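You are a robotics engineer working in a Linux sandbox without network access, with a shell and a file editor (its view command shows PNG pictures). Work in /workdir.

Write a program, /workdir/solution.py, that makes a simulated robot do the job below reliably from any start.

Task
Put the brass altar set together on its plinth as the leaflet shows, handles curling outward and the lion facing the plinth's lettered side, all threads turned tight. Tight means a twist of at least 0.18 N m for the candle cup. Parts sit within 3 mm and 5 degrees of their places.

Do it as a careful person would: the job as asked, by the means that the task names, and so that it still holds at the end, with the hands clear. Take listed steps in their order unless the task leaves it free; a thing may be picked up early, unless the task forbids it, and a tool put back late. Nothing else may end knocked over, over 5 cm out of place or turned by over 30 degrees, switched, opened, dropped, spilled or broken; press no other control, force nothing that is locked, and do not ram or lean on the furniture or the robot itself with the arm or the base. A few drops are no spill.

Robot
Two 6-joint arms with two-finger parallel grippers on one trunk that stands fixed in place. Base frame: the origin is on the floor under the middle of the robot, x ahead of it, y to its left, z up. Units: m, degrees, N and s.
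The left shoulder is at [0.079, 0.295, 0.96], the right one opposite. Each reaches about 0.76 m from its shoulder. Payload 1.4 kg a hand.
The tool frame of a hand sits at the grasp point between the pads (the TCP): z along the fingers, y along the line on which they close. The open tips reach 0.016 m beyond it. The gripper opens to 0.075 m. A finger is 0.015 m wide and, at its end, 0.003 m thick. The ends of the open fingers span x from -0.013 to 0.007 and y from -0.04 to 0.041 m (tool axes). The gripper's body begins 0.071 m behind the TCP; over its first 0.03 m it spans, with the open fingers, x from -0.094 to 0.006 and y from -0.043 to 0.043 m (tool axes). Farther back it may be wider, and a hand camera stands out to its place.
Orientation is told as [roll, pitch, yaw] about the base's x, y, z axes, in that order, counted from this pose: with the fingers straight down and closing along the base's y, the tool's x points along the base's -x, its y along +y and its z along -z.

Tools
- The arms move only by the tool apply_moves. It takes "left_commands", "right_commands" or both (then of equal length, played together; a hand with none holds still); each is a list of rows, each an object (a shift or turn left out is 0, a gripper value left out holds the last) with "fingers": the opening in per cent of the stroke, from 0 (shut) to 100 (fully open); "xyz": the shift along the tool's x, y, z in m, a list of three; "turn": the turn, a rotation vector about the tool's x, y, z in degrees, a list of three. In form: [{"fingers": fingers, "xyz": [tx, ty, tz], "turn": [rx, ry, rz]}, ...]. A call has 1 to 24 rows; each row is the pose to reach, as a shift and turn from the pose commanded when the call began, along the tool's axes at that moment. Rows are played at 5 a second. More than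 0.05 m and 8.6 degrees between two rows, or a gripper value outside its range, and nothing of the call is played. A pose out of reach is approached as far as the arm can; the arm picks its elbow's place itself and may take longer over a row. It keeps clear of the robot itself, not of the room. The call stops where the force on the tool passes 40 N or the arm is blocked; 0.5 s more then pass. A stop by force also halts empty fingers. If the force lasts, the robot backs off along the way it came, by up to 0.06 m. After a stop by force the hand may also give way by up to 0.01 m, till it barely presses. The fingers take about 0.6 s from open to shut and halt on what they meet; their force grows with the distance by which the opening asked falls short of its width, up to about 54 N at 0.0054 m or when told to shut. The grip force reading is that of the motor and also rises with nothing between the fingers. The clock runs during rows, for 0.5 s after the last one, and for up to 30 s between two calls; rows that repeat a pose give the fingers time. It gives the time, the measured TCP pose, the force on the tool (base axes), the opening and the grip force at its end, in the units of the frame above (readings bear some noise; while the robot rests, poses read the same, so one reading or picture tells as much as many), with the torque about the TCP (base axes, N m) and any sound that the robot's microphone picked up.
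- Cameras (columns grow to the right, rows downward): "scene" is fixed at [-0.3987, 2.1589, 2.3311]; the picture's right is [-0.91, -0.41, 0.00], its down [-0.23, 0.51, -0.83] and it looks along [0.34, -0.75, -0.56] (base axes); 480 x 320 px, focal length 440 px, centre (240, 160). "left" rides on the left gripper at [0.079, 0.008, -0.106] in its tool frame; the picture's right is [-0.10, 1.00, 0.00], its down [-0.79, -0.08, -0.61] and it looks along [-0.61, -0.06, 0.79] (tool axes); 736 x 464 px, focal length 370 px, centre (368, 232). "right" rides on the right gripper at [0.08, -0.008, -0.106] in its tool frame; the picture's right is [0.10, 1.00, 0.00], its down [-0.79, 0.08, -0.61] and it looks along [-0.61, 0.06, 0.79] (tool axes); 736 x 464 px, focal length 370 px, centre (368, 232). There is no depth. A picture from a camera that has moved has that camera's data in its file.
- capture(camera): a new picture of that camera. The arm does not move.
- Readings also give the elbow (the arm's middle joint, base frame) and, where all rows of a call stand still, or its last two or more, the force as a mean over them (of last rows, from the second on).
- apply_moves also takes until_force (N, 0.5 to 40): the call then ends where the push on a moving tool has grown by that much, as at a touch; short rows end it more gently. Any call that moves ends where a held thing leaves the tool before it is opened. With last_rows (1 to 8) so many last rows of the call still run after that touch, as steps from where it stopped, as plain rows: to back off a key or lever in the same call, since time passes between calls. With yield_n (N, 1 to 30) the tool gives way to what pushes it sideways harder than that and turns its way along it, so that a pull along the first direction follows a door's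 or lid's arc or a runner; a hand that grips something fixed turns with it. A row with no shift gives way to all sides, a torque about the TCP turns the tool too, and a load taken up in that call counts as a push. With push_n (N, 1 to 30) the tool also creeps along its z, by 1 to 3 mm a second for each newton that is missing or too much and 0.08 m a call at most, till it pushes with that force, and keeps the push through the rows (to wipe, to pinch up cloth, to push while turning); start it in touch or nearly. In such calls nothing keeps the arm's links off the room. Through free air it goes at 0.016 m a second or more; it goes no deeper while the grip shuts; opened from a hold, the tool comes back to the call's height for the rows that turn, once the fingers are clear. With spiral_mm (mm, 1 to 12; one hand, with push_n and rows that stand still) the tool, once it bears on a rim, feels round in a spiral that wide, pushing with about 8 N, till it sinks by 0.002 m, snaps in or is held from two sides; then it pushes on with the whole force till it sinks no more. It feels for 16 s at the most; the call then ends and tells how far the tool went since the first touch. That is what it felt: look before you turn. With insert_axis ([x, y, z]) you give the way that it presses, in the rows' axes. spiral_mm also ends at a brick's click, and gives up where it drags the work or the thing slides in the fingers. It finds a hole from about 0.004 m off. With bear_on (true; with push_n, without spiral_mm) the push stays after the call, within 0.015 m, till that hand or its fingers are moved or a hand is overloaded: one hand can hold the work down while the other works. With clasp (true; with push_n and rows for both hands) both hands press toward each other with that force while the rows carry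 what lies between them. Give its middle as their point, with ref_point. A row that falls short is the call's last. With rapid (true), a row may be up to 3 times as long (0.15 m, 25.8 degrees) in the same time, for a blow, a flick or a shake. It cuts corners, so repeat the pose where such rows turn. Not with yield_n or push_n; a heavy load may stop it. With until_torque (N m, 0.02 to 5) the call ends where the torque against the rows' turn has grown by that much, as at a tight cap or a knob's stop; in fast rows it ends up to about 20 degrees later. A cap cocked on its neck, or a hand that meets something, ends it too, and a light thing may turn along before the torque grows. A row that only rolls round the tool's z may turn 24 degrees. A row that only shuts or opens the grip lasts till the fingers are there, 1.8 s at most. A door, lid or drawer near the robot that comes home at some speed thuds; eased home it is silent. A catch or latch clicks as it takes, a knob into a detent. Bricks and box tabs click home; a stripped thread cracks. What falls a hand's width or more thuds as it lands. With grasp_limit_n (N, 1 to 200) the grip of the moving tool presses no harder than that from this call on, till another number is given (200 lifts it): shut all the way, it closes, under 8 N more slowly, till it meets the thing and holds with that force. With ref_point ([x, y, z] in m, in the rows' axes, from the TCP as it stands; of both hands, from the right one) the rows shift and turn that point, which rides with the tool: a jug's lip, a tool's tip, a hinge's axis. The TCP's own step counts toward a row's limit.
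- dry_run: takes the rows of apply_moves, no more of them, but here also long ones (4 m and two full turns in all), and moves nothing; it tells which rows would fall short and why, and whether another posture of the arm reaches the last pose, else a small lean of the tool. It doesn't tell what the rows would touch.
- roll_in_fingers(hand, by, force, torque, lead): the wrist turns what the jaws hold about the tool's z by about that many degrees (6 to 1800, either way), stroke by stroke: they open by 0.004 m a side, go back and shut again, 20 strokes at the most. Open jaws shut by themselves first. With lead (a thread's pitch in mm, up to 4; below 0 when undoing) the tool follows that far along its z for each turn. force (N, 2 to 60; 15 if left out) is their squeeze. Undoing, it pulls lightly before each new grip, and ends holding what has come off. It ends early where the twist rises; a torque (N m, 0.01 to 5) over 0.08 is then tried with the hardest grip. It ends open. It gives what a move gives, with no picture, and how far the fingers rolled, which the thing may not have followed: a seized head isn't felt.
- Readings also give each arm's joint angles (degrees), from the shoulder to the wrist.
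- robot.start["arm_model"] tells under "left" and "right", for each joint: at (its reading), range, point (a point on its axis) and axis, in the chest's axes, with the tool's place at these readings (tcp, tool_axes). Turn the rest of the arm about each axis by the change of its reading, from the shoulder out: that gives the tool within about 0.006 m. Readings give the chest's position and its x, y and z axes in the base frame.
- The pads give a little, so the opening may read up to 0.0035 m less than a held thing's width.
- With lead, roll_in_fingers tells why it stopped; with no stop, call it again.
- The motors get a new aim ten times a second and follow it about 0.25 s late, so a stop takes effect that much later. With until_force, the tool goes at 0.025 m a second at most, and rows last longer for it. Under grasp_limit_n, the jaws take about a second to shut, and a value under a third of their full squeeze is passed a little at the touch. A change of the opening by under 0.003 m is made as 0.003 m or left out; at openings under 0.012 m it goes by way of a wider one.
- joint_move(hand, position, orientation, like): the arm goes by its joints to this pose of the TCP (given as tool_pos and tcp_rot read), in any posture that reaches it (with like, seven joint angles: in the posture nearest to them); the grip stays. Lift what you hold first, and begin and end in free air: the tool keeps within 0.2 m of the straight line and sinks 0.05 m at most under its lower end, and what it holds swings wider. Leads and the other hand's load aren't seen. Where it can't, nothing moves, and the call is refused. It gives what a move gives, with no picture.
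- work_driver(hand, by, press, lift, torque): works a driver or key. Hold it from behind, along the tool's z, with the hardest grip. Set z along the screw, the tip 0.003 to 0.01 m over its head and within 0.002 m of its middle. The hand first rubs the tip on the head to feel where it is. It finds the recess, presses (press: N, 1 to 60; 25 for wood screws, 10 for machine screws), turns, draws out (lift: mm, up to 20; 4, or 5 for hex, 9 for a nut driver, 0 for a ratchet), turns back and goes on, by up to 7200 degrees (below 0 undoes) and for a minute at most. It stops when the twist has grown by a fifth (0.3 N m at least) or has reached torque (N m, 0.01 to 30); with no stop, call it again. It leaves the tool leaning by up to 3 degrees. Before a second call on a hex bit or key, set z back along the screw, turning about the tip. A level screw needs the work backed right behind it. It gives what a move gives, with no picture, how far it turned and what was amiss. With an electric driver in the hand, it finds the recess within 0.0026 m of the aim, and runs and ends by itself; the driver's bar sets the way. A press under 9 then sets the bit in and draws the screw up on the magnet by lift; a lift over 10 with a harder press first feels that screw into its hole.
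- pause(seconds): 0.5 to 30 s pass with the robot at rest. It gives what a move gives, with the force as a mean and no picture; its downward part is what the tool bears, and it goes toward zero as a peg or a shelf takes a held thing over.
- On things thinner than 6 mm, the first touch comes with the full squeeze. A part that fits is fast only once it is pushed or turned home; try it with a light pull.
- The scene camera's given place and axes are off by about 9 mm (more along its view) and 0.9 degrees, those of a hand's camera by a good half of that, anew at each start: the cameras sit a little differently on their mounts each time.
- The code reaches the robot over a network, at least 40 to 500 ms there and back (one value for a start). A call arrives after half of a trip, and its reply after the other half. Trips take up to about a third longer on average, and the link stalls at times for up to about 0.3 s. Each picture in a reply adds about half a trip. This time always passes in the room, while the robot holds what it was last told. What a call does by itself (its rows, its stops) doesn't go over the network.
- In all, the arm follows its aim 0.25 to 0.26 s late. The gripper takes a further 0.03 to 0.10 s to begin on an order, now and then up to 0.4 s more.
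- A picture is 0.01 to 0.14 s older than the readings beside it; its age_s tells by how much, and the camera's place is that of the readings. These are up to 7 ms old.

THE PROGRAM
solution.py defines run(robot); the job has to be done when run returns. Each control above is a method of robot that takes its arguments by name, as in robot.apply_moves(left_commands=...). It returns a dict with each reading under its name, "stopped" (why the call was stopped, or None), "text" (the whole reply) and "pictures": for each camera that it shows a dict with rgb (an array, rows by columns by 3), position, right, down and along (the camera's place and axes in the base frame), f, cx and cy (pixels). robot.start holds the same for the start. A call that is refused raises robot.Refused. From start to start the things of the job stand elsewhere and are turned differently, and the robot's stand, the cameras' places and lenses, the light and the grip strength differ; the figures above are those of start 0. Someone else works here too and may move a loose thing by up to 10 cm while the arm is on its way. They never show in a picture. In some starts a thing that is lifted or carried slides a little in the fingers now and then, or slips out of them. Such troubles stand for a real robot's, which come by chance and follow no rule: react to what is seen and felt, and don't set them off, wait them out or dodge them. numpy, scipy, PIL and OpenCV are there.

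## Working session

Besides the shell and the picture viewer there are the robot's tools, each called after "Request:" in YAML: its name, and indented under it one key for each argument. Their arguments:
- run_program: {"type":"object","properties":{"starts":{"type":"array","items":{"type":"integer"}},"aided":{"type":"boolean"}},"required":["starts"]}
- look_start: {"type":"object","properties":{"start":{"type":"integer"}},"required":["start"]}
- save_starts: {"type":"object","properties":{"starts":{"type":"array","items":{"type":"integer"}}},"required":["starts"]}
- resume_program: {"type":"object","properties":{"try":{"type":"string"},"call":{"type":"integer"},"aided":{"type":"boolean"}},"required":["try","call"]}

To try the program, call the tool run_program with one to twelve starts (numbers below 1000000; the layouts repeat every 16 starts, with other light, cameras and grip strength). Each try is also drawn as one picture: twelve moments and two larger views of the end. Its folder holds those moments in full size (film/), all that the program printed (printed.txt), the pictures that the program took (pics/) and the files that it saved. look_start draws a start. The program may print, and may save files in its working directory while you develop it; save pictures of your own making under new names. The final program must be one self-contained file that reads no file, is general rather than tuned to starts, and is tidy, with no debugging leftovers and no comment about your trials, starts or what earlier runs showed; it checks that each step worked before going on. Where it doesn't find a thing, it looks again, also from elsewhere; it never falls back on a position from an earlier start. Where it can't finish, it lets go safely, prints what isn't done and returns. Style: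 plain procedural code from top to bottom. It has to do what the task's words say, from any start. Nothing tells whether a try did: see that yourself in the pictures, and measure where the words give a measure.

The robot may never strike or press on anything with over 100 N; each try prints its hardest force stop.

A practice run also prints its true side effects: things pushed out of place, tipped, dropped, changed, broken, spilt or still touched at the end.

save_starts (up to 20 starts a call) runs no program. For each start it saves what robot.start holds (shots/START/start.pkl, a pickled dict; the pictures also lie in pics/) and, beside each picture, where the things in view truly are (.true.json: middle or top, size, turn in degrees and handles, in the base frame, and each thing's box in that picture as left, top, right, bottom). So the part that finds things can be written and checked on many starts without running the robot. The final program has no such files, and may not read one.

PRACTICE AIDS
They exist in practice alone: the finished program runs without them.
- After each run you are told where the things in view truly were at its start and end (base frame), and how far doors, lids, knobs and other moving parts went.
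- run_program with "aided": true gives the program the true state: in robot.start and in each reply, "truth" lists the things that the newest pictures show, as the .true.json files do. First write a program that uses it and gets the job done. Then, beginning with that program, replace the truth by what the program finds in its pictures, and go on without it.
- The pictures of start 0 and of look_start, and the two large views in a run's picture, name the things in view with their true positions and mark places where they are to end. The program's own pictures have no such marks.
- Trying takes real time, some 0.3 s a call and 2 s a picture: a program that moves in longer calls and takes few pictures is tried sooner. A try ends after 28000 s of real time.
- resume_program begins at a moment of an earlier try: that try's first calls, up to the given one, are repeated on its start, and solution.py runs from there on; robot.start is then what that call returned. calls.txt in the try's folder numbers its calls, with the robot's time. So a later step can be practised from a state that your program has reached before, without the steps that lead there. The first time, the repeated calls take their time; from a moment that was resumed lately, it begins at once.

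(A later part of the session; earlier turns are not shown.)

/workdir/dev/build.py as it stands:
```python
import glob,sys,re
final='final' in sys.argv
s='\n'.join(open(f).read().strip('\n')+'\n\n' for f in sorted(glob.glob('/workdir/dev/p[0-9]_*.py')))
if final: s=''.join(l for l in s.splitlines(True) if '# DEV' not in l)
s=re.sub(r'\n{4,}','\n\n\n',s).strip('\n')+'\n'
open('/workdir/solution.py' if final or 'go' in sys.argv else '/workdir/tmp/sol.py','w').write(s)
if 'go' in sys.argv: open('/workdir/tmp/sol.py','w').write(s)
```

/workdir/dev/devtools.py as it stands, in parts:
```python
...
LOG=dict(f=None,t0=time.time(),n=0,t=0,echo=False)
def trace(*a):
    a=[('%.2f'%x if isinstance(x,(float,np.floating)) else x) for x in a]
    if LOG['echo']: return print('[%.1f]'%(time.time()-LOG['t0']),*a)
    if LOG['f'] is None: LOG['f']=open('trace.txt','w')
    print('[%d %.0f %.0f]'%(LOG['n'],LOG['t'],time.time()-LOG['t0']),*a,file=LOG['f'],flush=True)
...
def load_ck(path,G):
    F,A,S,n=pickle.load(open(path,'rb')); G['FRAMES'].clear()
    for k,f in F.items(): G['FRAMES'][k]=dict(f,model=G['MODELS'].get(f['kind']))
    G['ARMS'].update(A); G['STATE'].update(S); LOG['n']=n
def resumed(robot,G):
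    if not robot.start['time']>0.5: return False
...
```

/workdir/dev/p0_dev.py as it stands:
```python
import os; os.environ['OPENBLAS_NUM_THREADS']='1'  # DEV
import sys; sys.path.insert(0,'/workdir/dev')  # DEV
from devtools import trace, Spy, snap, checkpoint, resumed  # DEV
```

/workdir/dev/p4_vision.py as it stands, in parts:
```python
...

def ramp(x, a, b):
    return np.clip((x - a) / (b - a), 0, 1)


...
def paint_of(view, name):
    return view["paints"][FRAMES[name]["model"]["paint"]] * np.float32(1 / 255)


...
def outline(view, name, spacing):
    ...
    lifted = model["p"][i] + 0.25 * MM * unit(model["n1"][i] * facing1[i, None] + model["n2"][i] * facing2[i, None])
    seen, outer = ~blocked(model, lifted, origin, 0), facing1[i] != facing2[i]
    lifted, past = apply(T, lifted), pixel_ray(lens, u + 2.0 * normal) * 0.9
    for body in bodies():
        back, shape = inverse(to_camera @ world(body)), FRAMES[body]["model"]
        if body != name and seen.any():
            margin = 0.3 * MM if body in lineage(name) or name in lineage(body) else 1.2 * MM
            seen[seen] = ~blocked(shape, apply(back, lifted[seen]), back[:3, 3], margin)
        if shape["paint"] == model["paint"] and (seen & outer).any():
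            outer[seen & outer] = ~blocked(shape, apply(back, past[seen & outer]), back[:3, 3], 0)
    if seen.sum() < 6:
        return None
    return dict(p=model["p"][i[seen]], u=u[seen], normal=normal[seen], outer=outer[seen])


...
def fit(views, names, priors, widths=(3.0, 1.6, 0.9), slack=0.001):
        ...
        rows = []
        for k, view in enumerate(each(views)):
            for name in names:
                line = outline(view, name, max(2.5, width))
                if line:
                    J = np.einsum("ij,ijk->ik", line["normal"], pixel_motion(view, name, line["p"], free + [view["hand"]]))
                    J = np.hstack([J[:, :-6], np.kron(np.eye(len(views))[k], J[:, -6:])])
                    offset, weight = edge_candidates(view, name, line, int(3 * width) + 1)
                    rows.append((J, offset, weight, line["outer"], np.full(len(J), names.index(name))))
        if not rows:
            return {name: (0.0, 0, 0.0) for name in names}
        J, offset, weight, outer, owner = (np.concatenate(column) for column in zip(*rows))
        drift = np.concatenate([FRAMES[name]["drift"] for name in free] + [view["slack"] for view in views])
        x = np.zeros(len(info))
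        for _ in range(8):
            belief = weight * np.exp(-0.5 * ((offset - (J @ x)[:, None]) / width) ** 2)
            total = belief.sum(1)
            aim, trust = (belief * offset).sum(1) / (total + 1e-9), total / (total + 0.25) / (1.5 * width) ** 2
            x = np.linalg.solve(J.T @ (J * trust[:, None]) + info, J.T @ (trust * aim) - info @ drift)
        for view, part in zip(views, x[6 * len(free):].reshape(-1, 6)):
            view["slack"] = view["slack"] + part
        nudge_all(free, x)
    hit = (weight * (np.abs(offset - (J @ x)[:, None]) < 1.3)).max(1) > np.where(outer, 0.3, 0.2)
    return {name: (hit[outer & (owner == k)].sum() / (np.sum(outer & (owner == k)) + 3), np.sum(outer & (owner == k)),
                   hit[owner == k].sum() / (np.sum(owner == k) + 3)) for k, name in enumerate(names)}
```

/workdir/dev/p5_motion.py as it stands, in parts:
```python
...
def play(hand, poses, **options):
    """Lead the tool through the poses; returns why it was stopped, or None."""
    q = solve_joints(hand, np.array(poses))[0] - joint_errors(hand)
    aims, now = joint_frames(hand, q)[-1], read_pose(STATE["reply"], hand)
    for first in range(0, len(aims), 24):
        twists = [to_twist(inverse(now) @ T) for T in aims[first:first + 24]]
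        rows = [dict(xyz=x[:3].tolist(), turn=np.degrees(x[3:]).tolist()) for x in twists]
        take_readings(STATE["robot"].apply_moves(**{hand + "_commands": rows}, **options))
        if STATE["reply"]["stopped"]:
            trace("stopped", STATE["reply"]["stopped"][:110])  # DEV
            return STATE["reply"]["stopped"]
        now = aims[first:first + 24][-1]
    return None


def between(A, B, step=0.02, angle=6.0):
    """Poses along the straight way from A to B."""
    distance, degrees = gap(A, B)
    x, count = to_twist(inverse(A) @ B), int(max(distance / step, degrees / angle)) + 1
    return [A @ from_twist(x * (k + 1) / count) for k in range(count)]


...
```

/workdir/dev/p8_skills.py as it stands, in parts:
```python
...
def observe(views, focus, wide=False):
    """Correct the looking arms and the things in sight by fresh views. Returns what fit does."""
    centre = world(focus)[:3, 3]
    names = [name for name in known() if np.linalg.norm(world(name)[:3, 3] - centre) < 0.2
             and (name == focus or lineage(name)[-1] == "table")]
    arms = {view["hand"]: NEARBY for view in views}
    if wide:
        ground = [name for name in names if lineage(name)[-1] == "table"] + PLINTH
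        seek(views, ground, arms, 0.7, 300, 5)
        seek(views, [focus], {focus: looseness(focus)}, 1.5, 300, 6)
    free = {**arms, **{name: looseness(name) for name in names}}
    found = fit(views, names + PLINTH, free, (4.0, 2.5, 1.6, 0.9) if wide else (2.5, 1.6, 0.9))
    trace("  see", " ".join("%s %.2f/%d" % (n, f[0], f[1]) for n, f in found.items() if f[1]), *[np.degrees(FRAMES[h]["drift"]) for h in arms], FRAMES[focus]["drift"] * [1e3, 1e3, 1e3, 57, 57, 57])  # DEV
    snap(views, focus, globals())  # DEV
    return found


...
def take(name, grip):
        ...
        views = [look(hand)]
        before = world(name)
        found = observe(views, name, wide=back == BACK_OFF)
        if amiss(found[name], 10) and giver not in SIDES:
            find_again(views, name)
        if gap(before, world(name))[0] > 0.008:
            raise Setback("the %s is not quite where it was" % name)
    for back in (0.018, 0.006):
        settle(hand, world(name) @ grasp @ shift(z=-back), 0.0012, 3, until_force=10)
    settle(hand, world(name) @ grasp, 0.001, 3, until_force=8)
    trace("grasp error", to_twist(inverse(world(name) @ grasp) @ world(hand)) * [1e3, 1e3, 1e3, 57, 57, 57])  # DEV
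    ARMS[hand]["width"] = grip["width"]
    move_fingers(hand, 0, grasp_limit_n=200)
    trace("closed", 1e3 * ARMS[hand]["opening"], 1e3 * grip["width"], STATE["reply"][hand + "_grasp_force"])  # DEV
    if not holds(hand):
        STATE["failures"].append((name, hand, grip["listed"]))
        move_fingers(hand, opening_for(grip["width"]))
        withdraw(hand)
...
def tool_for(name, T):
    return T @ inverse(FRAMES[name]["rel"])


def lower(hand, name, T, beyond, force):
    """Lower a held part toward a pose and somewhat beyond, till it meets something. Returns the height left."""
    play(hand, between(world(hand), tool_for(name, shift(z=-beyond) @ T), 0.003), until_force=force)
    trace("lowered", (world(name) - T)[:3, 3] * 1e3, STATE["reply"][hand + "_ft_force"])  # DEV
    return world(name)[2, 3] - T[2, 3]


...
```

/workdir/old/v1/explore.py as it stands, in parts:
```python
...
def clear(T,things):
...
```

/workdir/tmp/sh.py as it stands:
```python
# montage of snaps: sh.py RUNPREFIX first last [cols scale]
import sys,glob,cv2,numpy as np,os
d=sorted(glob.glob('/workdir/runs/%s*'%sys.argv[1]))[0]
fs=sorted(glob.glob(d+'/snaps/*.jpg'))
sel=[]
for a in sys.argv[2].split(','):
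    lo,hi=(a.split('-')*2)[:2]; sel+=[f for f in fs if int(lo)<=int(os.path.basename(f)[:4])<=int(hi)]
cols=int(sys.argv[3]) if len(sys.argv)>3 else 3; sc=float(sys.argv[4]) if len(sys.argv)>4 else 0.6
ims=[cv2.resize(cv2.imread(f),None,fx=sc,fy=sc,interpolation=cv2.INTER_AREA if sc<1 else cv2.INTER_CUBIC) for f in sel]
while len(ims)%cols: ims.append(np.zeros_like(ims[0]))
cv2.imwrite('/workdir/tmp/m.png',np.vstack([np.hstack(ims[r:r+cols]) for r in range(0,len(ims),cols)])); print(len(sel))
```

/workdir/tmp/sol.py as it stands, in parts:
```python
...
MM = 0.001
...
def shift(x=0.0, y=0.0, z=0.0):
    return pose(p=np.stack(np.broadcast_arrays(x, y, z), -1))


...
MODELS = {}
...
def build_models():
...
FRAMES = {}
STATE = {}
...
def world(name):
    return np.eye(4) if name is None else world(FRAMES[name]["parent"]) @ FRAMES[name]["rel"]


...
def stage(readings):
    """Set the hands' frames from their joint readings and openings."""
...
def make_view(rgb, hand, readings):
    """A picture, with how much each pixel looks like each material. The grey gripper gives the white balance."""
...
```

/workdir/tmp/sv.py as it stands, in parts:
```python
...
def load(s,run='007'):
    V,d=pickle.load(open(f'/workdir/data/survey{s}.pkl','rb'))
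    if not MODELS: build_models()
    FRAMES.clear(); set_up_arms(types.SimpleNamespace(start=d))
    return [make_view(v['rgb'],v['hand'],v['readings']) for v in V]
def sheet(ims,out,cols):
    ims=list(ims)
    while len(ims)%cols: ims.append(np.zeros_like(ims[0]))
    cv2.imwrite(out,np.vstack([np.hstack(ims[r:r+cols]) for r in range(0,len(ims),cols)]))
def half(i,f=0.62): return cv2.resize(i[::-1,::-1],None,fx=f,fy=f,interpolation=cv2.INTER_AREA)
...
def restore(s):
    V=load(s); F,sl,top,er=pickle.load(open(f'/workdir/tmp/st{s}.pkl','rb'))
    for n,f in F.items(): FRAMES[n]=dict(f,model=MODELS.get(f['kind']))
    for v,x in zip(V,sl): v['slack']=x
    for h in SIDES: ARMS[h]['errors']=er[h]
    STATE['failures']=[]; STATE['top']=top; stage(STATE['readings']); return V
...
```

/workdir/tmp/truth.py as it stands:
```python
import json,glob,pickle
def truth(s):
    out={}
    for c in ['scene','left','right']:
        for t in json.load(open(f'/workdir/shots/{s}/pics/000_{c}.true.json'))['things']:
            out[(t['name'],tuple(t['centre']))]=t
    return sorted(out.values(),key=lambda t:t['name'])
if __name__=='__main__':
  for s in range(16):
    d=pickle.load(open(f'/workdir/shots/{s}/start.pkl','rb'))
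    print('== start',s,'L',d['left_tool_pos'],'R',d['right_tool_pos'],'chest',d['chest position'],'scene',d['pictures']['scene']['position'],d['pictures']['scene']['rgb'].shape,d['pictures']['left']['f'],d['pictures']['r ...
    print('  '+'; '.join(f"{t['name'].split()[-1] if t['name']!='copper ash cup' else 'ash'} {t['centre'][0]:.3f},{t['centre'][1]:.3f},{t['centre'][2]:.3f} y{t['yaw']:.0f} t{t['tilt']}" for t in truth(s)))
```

View /workdir/tmp/m.png

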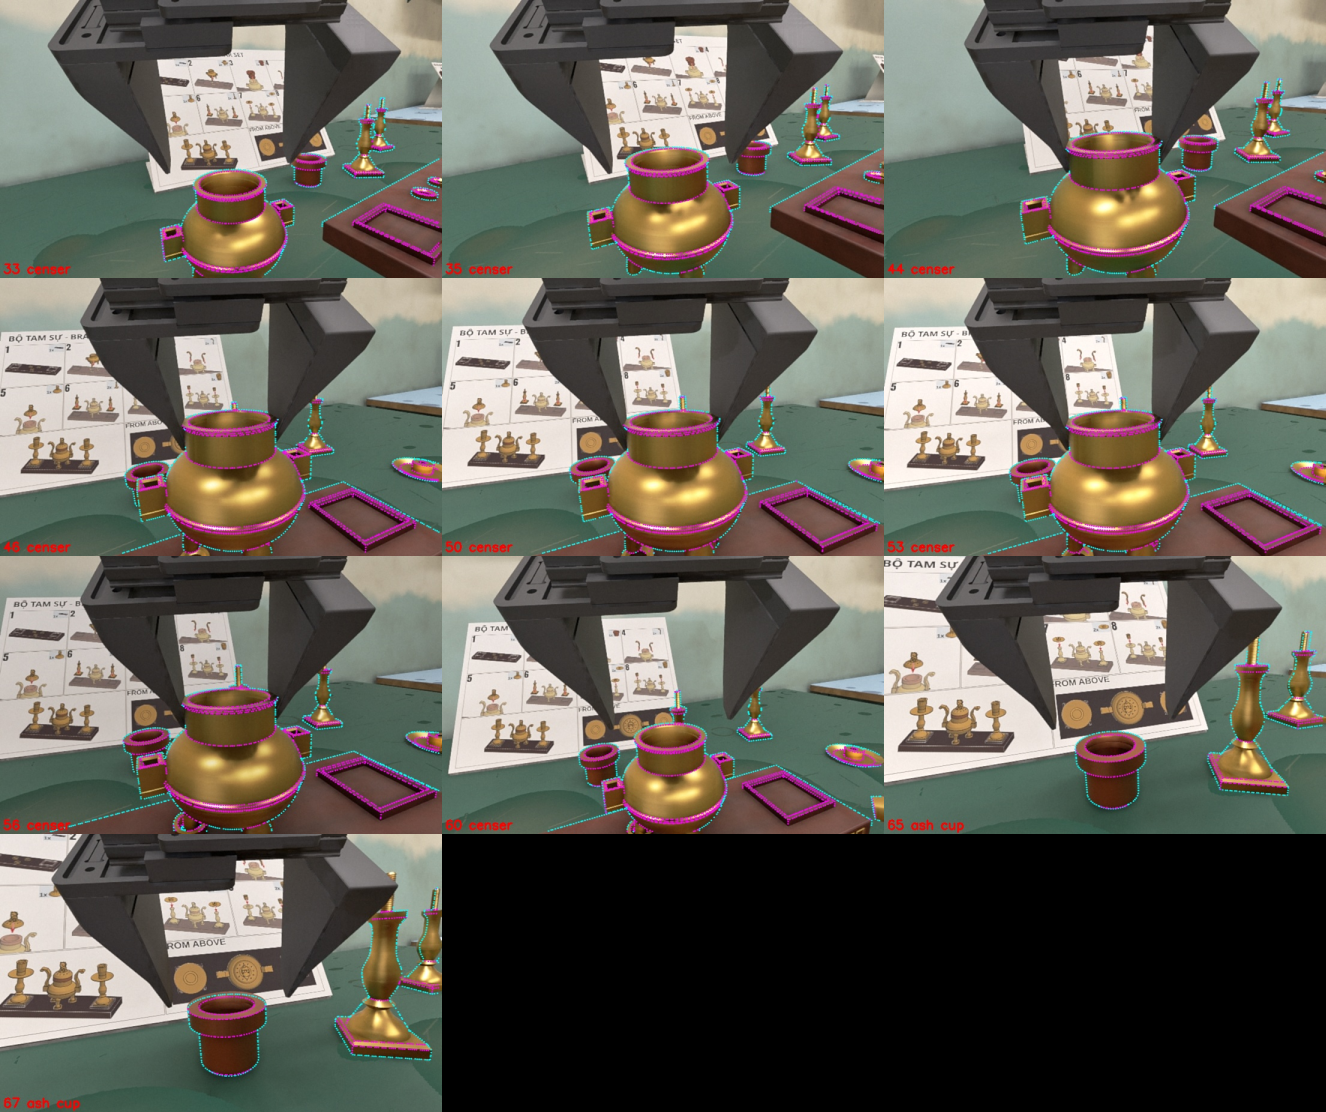

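```bash
cd /workdir; ls runs/009_start2/pics | head -40 | tr '\n' ' '; df -h /workdir | tail -1; cat > tmp/t3.py <<'E'
from sv import *
V=restore(2); fs=sorted(glob.glob('runs/009_start2/pics/*left.png')); ims=[]
for f in (fs[-4],fs[-1]):
    rgb=cv2.imread(f)[:,:,::-1]; v=make_view(rgb,'left',STATE['readings'])
    ims+=[half(rgb[:,:,::-1],0.8),half(np.dstack([v['paints'][k] for k in ('wood','brass','copper')]),0.8)]
sheet(ims,'tmp/m2.png',2)
E
python3 tmp/t3.py
```

```text
000_left.json 000_left.png 000_right.json 000_right.png 000_scene.json 000_scene.png 006_left.json 006_left.png 008_left.json 008_left.png 011_left.json 011_left.png 013_left.json 013_left.png 016_left.json 016_left.png 018_left.json 018_left.png 022_right.json 022_right.png 024_right.json 024_right.png 027_right.json 027_right.png 029_right.json 029_right.png 031_right.json 031_right.png 034_right.json 034_right.png 041_left.json 041_left.png 043_left.json 043_left.png 054_left.json 054_left.png 056_left.json 056_left.png 061_left.json 061_left.png /dev/vda        252G  2.4G   79G   3% /
```

View /workdir/tmp/m2.png

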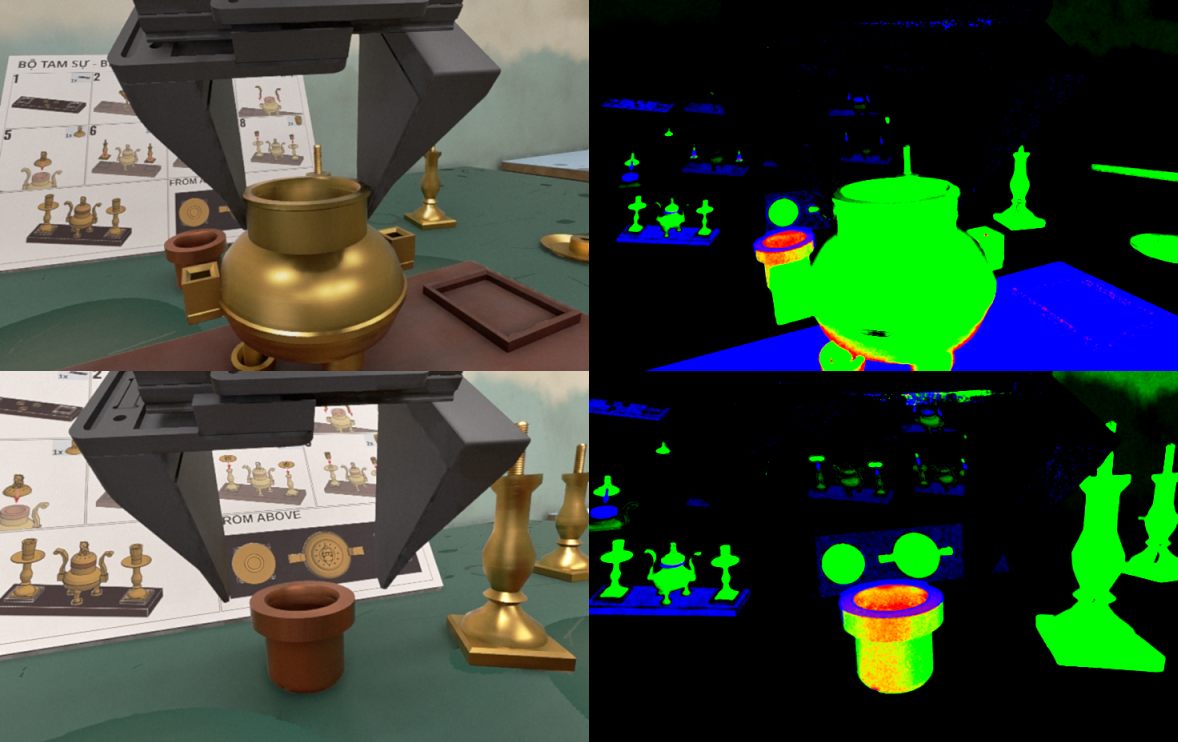

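```bash
cd /workdir; python3 - <<'E'
p='dev/p4_vision.py'; s=open(p).read()
s=s.replace('''

def ramp(x, a, b):''','''# Polished metal takes on the colours of what it mirrors.
LOOKS = {"brass": ("brass", "copper"), "copper": ("brass", "copper", "wood"), "wood": ("wood",), "grey": ("grey",)}


def ramp(x, a, b):''',1)
s=s.replace('''    return view["paints"][FRAMES[name]["model"]["paint"]] * np.float32(1 / 255)''','''    return np.max([view["paints"][paint] for paint in LOOKS[FRAMES[name]["model"]["paint"]]], 0) * np.float32(1 / 255)''')
s=s.replace('''if shape["paint"] == model["paint"] and''','''if shape["paint"] in LOOKS[model["paint"]] and''')
s=s.replace('''normal=normal[seen], outer=outer[seen])''','''normal=normal[seen], outer=outer[seen], depth=q[seen, 2])''')
s=s.replace('''                    rows.append((J, offset, weight, line["outer"], np.full(len(J), names.index(name))))''','''                    close = np.maximum(1.3, 0.7 * MM * view["lens"][0] / line["depth"])[:, None]
                    rows.append((J, offset, weight, line["outer"], close, np.full(len(J), names.index(name))))''')
s=s.replace("J, offset, weight, outer, owner = (","J, offset, weight, outer, close, owner = (").replace("(J @ x)[:, None]) < 1.3))","(J @ x)[:, None]) < close))")
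open(p,'w').write(s)
p='dev/p8_skills.py'; s=open(p).read()
s=s.replace("(4.0, 2.5, 1.6, 0.9) if wide else (2.5, 1.6, 0.9))","(4.0, 2.5, 1.6, 1.0))")
s=s.replace('''    centre = world(focus)[:3, 3]
''','''    dump(views, focus, wide, globals())  # DEV
    centre = world(focus)[:3, 3]
''')
open(p,'w').write(s)
p='dev/devtools.py'; s=open(p).read()
s+='''def dump(views,focus,wide,G):
    if LOG['echo']: return
    os.makedirs('obs',exist_ok=True)
    F={n:{k:x for k,x in f.items() if k!='model'} for n,f in G['FRAMES'].items()}
    S={k:x for k,x in G['STATE'].items() if k not in('robot','reply')}
    pickle.dump((F,G['ARMS'],S,LOG['n'],[(cv2.imencode('.png',v['rgb'])[1],v['hand'],v['readings']) for v in views],focus,wide),open('obs/%04d.pkl'%LOG['n'],'wb'))
'''
s=s.replace("F,A,S,n=pickle.load(open(path,'rb')); G['FRAMES'].clear()","F,A,S,n,*rest=pickle.load(open(path,'rb')); G['FRAMES'].clear()").replace("G['STATE'].update(S); LOG['n']=n\n","G['STATE'].update(S); LOG['n']=n; return rest\n")
open(p,'w').write(s)
p='tmp/sv.py'; s=open(p).read()
s+='''def replay(run,n,kind='obs'):
    import sol
    if not MODELS: build_models()
    r=devtools.load_ck(glob.glob('/workdir/runs/%s*/%s/%04d.pkl'%(run,kind,n))[0],vars(sol)); stage(STATE['readings'])
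    if r: return [make_view(cv2.imdecode(b,1),h,q) for b,h,q in r[0]],r[1],r[2]
'''
open(p,'w').write(s)
E
sed -i 's/checkpoint, resumed/checkpoint, resumed, dump/' dev/p0_dev.py
cat > tmp/res.sh <<'E'
# res.sh RUN CALL : prepare resume
ls /workdir/runs/$1*/ck/$(printf %04d $2).pkl > /workdir/tmp/resume.txt; cat /workdir/tmp/resume.txt; python3 /workdir/dev/build.py go
E
bash tmp/res.sh 009 60
```

```text
/workdir/runs/009_start2/ck/0060.pkl
```

Request:
resume_program:
  try: "009_start2"
  call: 60

```text
start 2: the program ran to its end; ended at 140 s after 29 calls; force stops 0; side effects: none; picture: runs/010_start2/film.png
truly, at the start (base frame, m): wooden plinth middle [0.528, 0.021, 0.757], turned -90.0 degrees; brass censer middle [0.597, 0.304, 0.788], turned -102.0 degrees; copper ash cup middle [0.698, 0.071, 0.763], turned 158.0 degrees; lion lid middle [0.486, 0.383, 0.771], turned -107.0 degrees; curled handle middle [0.368, 0.083, 0.747], turned 157.0 degrees; brass candlestick middle [0.662, -0.047, 0.806], turned 53.0 degrees; drip pan middle [0.579, -0.316, 0.748], turned -99.0 degrees; curled handle middle [0.402, -0.097, 0.747], turned -102.0 degrees; brass candlestick middle [0.723, -0.246, 0.806], turned -12.0 degrees; drip pan middle [0.469, -0.306, 0.748], turned -19.0 degrees; candle cup middle [0.465, 0.241, 0.755], turned 86.0 degrees; candle cup middle [0.476, -0.206, 0.755], turned 34.0 degrees
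truly, at the end (base frame, m): wooden plinth middle [0.528, 0.021, 0.757], turned -90.0 degrees; brass censer middle [0.529, 0.02, 0.815], turned -91.0 degrees; copper ash cup middle [0.698, 0.071, 0.763], turned 158.0 degrees; lion lid middle [0.486, 0.383, 0.771], turned -107.0 degrees; curled handle middle [0.368, 0.083, 0.747], turned 157.0 degrees; brass candlestick middle [0.662, -0.047, 0.806], turned 53.0 degrees; drip pan middle [0.579, -0.316, 0.748], turned -99.0 degrees; curled handle middle [0.402, -0.097, 0.747], turned -102.0 degrees; brass candlestick middle [0.723, -0.246, 0.806], turned -12.0 degrees; drip pan middle [0.469, -0.306, 0.748], turned -19.0 degrees; candle cup middle [0.476, -0.206, 0.755], turned 34.0 degrees; leaflet middle [0.881, 0.09, 0.873], turned -99.0 degrees
the left arm was stopped: stopped in row 1 (left hand): the force on the tool changed by as much as was asked; the commanded pose now lies on the row's line, as far along as the tool got
```

```bash
cd /workdir; cat runs/010_start2/trace.txt | cut -c1-220; tail -22 runs/010_start2/calls.txt | tr '\n' ';'
```

```text
[60 0 107] CK ash cup
[60 0 107] MOVE ash cup left place 0.34 58.00 39.81 40.04
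[65 114 115]   see ash cup 0.98/166 candlestick 2 0.83/293 [-0.39  0.15  0.3   0.22  0.01 -0.05] [ 0.47 -0.68  0.11 -0.06 -0.18  0.  ]
[67 116 118]   see ash cup 0.97/188 candlestick 2 0.85/279 [-0.38  0.04  0.48  0.42 -0.07 -0.11] [ 2.73 -1.63  0.09 -0.01 -0.05  0.21]
[76 126 127] stopped stopped in row 1 (left hand): the force on the tool changed by as much as was asked; the commanded pose now li
[76 126 127] SETBACK the left arm was stopped: stopped in row 1 (left hand): the force on the tool changed by as much as was asked; the commanded pose now lies on the row's line, as far along as the tool got
[76 126 127] CK ash cup
[76 126 127] MOVE ash cup left place 0.49 58.00 39.73 40.04
[81 130 133]   see ash cup 0.98/173 candlestick 2 0.84/303 [-0.32  0.12  0.32  0.24  0.04 -0.08] [ 0.9  -0.77  0.07 -0.12 -0.13 -0.68]
[83 132 136]   see ash cup 0.98/189 candlestick 2 0.85/276 [-0.12 -0.02  0.5   0.48 -0.09 -0.16] [ 3.47 -1.43  0.04 -0.06 -0.01  0.19]
[89 139 142] stopped stopped in row 1 (left hand): the force on the tool changed by as much as was asked; the commanded pose now li
[89 139 142] SETBACK the left arm was stopped: stopped in row 1 (left hand): the force on the tool changed by as much as was asked; the commanded pose now lies on the row's line, as far along as the tool got
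68 117.3 s apply_moves;69 118.2 s apply_moves;70 119.4 s apply_moves;71 120.7 s apply_moves;72 121.6 s apply_moves;73 122.7 s apply_moves;74 123.6 s apply_moves;75 124.5 s apply_moves;76 125.5 s apply_moves;77 126.5 s apply_moves;78 128.3 s apply_moves;79 129.3 s apply_moves;80 130.4 s apply_moves;81 130.6 s capture;82 132.4 s apply_moves;83 132.7 s capture;84 134.0 s apply_moves;85 134.9 s apply_moves;86 136.1 s apply_moves;87 137.0 s apply_moves;88 137.9 s apply_moves;89 139.4 s apply_moves;
```

```bash
cd /workdir; python3 - <<'E'
p='dev/p8_skills.py'; s=open(p).read()
s=s.replace("0.0012, 3, until_force=10)","0.0015, 2)").replace("0.001, 3, until_force=8)","0.001, 3)")
s=s.replace('''    play(hand, between(world(hand), tool_for(name, shift(z=-beyond) @ T), 0.003), until_force=force)
    trace("lowered", (world(name) - T)[:3, 3] * 1e3, STATE["reply"][hand + "_ft_force"])  # DEV
    return world(name)[2, 3] - T[2, 3]
''','''    left = np.inf
    for _ in range(4):
        play(hand, between(world(hand), tool_for(name, shift(z=-beyond) @ T), 0.003), until_force=force)
        trace("lowered", (world(name) - T)[:3, 3] * 1e3, STATE["reply"][hand + "_ft_force"])  # DEV
        before, left = left, world(name)[2, 3] - T[2, 3]
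        if left < 0.0005 or before - left < 0.001:
            break
    return left
''')
open(p,'w').write(s)
p='dev/p5_motion.py'; s=open(p).read()
s=s.replace('STATE["reply"]["stopped"][:110]','STATE["reply"]["stopped"][:70]')
open(p,'w').write(s)
E
bash tmp/res.sh 009 60
```

```text
/workdir/runs/009_start2/ck/0060.pkl
```

Request:
resume_program:
  try: "009_start2"
  call: 60

```text
start 2: the program ran to its end; ended at 581 s after 356 calls; force stops 1, the hardest at 40 N; side effects: brass cup on the floor; brass cup is still touched; picture: runs/011_start2/film.png
truly, at the start (base frame, m): wooden plinth middle [0.528, 0.021, 0.757], turned -90.0 degrees; brass censer middle [0.597, 0.304, 0.788], turned -102.0 degrees; copper ash cup middle [0.698, 0.071, 0.763], turned 158.0 degrees; lion lid middle [0.486, 0.383, 0.771], turned -107.0 degrees; curled handle middle [0.368, 0.083, 0.747], turned 157.0 degrees; brass candlestick middle [0.662, -0.047, 0.806], turned 53.0 degrees; drip pan middle [0.579, -0.316, 0.748], turned -99.0 degrees; curled handle middle [0.402, -0.097, 0.747], turned -102.0 degrees; brass candlestick middle [0.723, -0.246, 0.806], turned -12.0 degrees; drip pan middle [0.469, -0.306, 0.748], turned -19.0 degrees; candle cup middle [0.465, 0.241, 0.755], turned 86.0 degrees; candle cup middle [0.476, -0.206, 0.755], turned 34.0 degrees
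truly, at the end (base frame, m): wooden plinth middle [0.528, 0.021, 0.757], turned -90.0 degrees; brass censer middle [0.529, 0.021, 0.815], turned -91.0 degrees; copper ash cup middle [0.53, 0.021, 0.853], turned 159.0 degrees; lion lid middle [0.53, 0.02, 0.899], turned -91.0 degrees; curled handle middle [0.53, 0.076, 0.86], turned 90.0 degrees; brass candlestick middle [0.528, 0.15, 0.835], turned 89.0 degrees; drip pan middle [0.528, -0.108, 0.879], turned -79.0 degrees; curled handle middle [0.528, -0.035, 0.86], turned -90.0 degrees; brass candlestick middle [0.528, -0.109, 0.832], turned 0.0 degrees; drip pan middle [0.497, 0.233, 0.748], turned 78.0 degrees; candle cup middle [0.528, -0.11, 0.916], turned -89.0 degrees; leaflet middle [0.881, 0.09, 0.873], turned -99.0 degrees
```

```bash
cd /workdir
grep -v "  see\|hover\|CK\|stopped in row.*changed" runs/011_start2/trace.txt | cut -c1-150
```

```text
[60 0 3] MOVE ash cup left place 0.34 58.00 39.81 40.04
[74 124 22] stopped stopped in row 2 (left hand): the force on the tool passed its limit a
[74 124 22] MOVE ash cup left place 0.49 58.00 59.82 60.01
[85 137 35] grasp error [-0.01 -0.04 -0.33  0.18  0.   -0.15]
[86 139 37] closed 55.60 58.00 59.60
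[104 161 79] lowered [-0.8  -2.93  1.98] [-1.9, 1.6, -0.1]
[105 162 82] lowered [-0.57 -3.83  1.95] [0.4, -0.1, 0.8]
[106 162 83] seated? [ 2.02 -2.56  3.01] 2.62
[110 167 90] PLACED ash cup [ 1.41  1.12  1.25  0.59 -1.36 -1.24]
[110 167 94] MOVE handle 1 right other hand 2.18 6.30 19.55 39.19
[120 187 113] grasp error [ 0.25 -0.84  0.26  0.    0.26 -0.28]
[121 188 114] closed 6.50 6.30 59.90
[138 212 153] grasp error [-1.18 -1.41  1.46  0.19 -0.27 -0.06]
[139 213 155] closed 14.00 15.00 60.10
[143 217 163] MOVE handle 1 left place 0.10 15.00 39.58 49.97
[161 241 211] lowered [-1.27 -2.21 13.54] [-1.8, 1.0, -0.9]
[162 243 217] lowered [-0.84 -2.45  0.86] [1.8, -0.6, 2.8]
[163 245 221] lowered [-0.32 -1.89  1.3 ] [3.8, -0.3, 2.5]
[164 245 222] seated? [ 0.09 -3.35  2.19] 0.72
[168 249 230] PLACED handle 1 [ 3.33 -0.19  2.03 -0.25 -0.05 -0.02]
[168 249 233] MOVE handle 2 right other hand 2.02 7.20 30.23 56.85
[180 272 254] grasp error [ 0.28  0.64  0.02 -0.14 -0.09 -0.09]
[181 273 256] closed 6.50 7.20 60.00
[195 290 286] grasp error [ 0.3   0.58  0.16 -0.1   0.14  0.48]
[196 291 287] closed 13.50 14.00 60.40
[200 295 295] MOVE handle 2 left place 0.06 14.00 57.73 39.11
[213 316 333] lowered [-1.13  0.27 12.74] [-1.7, 1.1, -0.2]
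[214 318 338] lowered [-1.66 -0.73  0.58] [-0.1, 0.0, 0.4]
[215 319 341] lowered [-1.93 -1.16  0.98] [-1.5, 0.7, -0.1]
[216 319 343] seated? [0.03 4.79 0.7 ] 2.45
[220 324 352] PLACED handle 2 [ 5.22 -0.12  0.55 -0.12 -2.35  0.77]
[220 324 352] MOVE lid left place 0.03 20.00 40.57 40.48
[230 336 365] grasp error [ 0.22 -0.09 -0.29  0.1   0.18 -0.09]
[231 338 367] closed 17.40 20.00 60.20
[244 355 398] lowered [ 0.61 -0.34 -0.72] [-1.5, -0.4, 0.4]
[245 355 400] seated? [ 0.87 -0.32 -0.05] 0.34
[249 360 409] PLACED lid [ 0.38  0.23 -0.39  0.23  0.08  0.41]
[249 360 410] MOVE candlestick 1 right place 0.42 24.00 50.34 50.00
[262 380 430] grasp error [ 2.85 -1.02  1.13  0.12  0.21 -0.03]
[263 381 432] closed 23.10 24.00 60.10
[280 402 472] lowered [ 1.74  0.83 -0.51] [0.4, 0.3, 0.0]
[281 402 474] seated? [ 1.45  0.25 -0.29] 0.69
[285 407 484] PLACED candlestick 1 [-0.04  1.54 -0.81 -0.39 -0.22  0.68]
[285 407 484] MOVE candlestick 2 left place 0.50 24.00 60.13 60.00
[300 430 509] grasp error [ 5.17 -2.43  1.44  0.17  0.8  -0.39]
[301 432 511] closed 23.10 24.00 60.30
[316 452 550] lowered [ 9.63 -1.12  7.22] [1.2, -1.0, -0.9]
[317 454 554] lowered [ 8.82 -2.86  6.59] [0.8, 0.1, 1.4]
[318 454 557] seated? [ 7.82 -0.74  7.39] 2.27
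[322 459 565] PLACED candlestick 2 [2.57 6.33 6.75 3.5  0.95 0.73]
[322 459 566] MOVE drip pan 1 right place 0.31 23.80 30.85 29.19
[335 478 584] grasp error [ 1.21  0.42  0.73 -0.03  0.19  0.09]
[336 479 586] closed 21.60 23.80 60.00
[349 497 625] lowered [-0.44 -0.07  0.23] [-3.1, -1.6, 0.7]
[350 497 627] seated? [-0.35  0.27  0.3 ] 2.98
[354 502 637] PLACED drip pan 1 [-0.21 -0.51  0.44  0.09 -0.15  3.01]
[354 502 637] MOVE drip pan 2 right place 0.52 23.80 49.81 53.18
[362 514 649] grasp error [-0.02  0.23  0.72 -0.14 -0.16  0.05]
[363 515 651] closed 22.90 23.80 60.10
[384 541 699] lowered [ 3.    4.66 26.91] [-0.1, 0.1, 0.8]
[385 543 705] lowered [ 4.62  6.87 26.96] [-3.6, -3.2, -0.2]
[386 543 707] seated? [ 4.62  7.14 27.54] 2.49
[390 547 721] PLACED drip pan 2 [-6.66  7.56 26.97  1.52  1.91  0.42]
[390 547 721] MOVE candle cup 1 right place 0.42 29.50 28.64 50.33
[401 561 738] grasp error [ 0.22 -0.76 -0.46 -0.    0.14  0.01]
[402 563 739] closed 29.10 29.50 59.80
```

View /workdir/runs/011_start2/film.png

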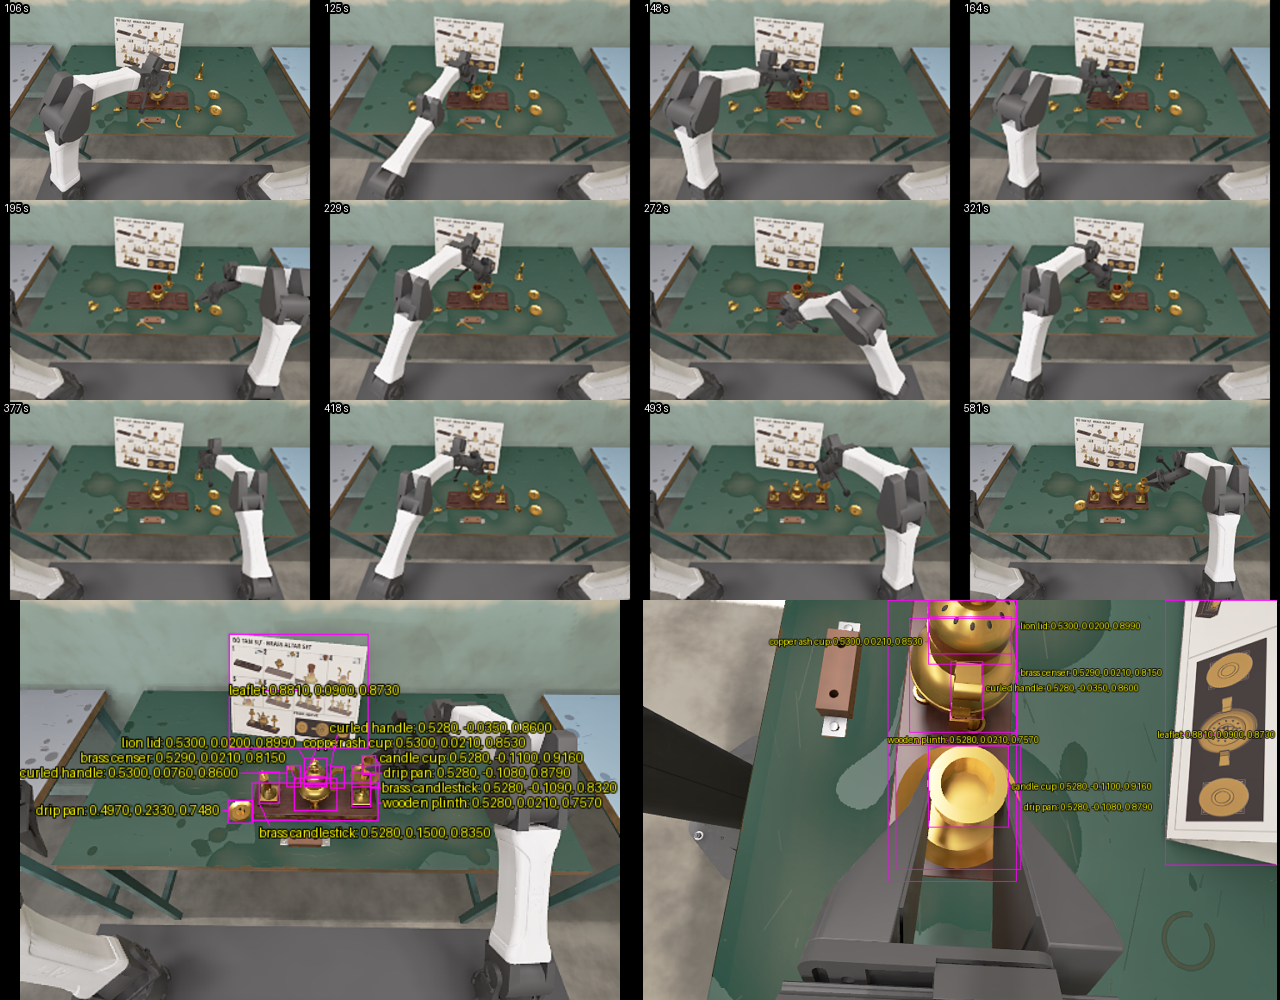

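```bash
cd /workdir; ls runs/011_start2/film | tr '\n' ' '; sed -n 1,12p runs/011_start2/trace.txt | cut -c1-200; python3 - <<'E'
import cv2,glob,numpy as np
fs=sorted(glob.glob('/workdir/runs/011_start2/film/*'))
ims=[cv2.imread(f) for f in fs[:12]]; print(ims[0].shape)
h,w=ims[0].shape[:2]
c=[cv2.resize(i[int(h*.2):int(h*.75),int(w*.15):int(w*.7)],(450,300),interpolation=cv2.INTER_CUBIC) for i in ims]
cv2.imwrite('/workdir/tmp/m.png',np.vstack([np.hstack(c[k:k+3]) for k in (0,3,6,9)]))
E
```

```text
00_106s.png 01_125s.png 02_148s.png 03_164s.png 04_195s.png 05_229s.png 06_272s.png 07_321s.png 08_377s.png 09_418s.png 10_493s.png 11_581s.png [60 0 3] CK ash cup
[60 0 3] MOVE ash cup left place 0.34 58.00 39.81 40.04
[66 115 12]   see ash cup 0.97/165 candlestick 2 0.84/285 [-0.36  0.34  0.42  0.24 -0.1   0.03] [ 0.65 -0.79  0.15 -0.03 -0.18 -0.25]
[69 118 16]   see ash cup 0.98/185 candlestick 2 0.85/277 [-0.32  0.06  0.48  0.41 -0.12 -0.1 ] [ 2.74 -1.59  0.13 -0.04  0.01  0.51]
[74 124 22] stopped stopped in row 2 (left hand): the force on the tool passed its limit a
[74 124 22] SETBACK the left arm was stopped: stopped in row 2 (left hand): the force on the tool passed its limit at 40 N (the readings are from after the stop); the commanded pose is now the measure
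[74 124 22] CK ash cup
[74 124 22] MOVE ash cup left place 0.49 58.00 59.82 60.01
[78 129 27]   see censer 0.63/123 ash cup 0.89/167 candlestick 2 0.85/147 plinth 0.12/55 rings 0.65/20 [-0.22 -0.06  0.27  0.61  0.09 -0.36] [-0.2   0.39 -0.06  0.21 -0.14  0.23]
[80 131 30]   see censer 0.56/87 ash cup 0.86/208 candlestick 2 0.83/150 plinth 0.02/62 rings 0.40/2 [-0.32 -0.14  0.38  0.63  0.18 -0.41] [ 0.1   0.31 -0.11  0.02 -0.21 -0.05]
[85 137 35] grasp error [-0.01 -0.04 -0.33  0.18  0.   -0.15]
[86 139 37] closed 55.60 58.00 59.60
(400, 640, 3)
```

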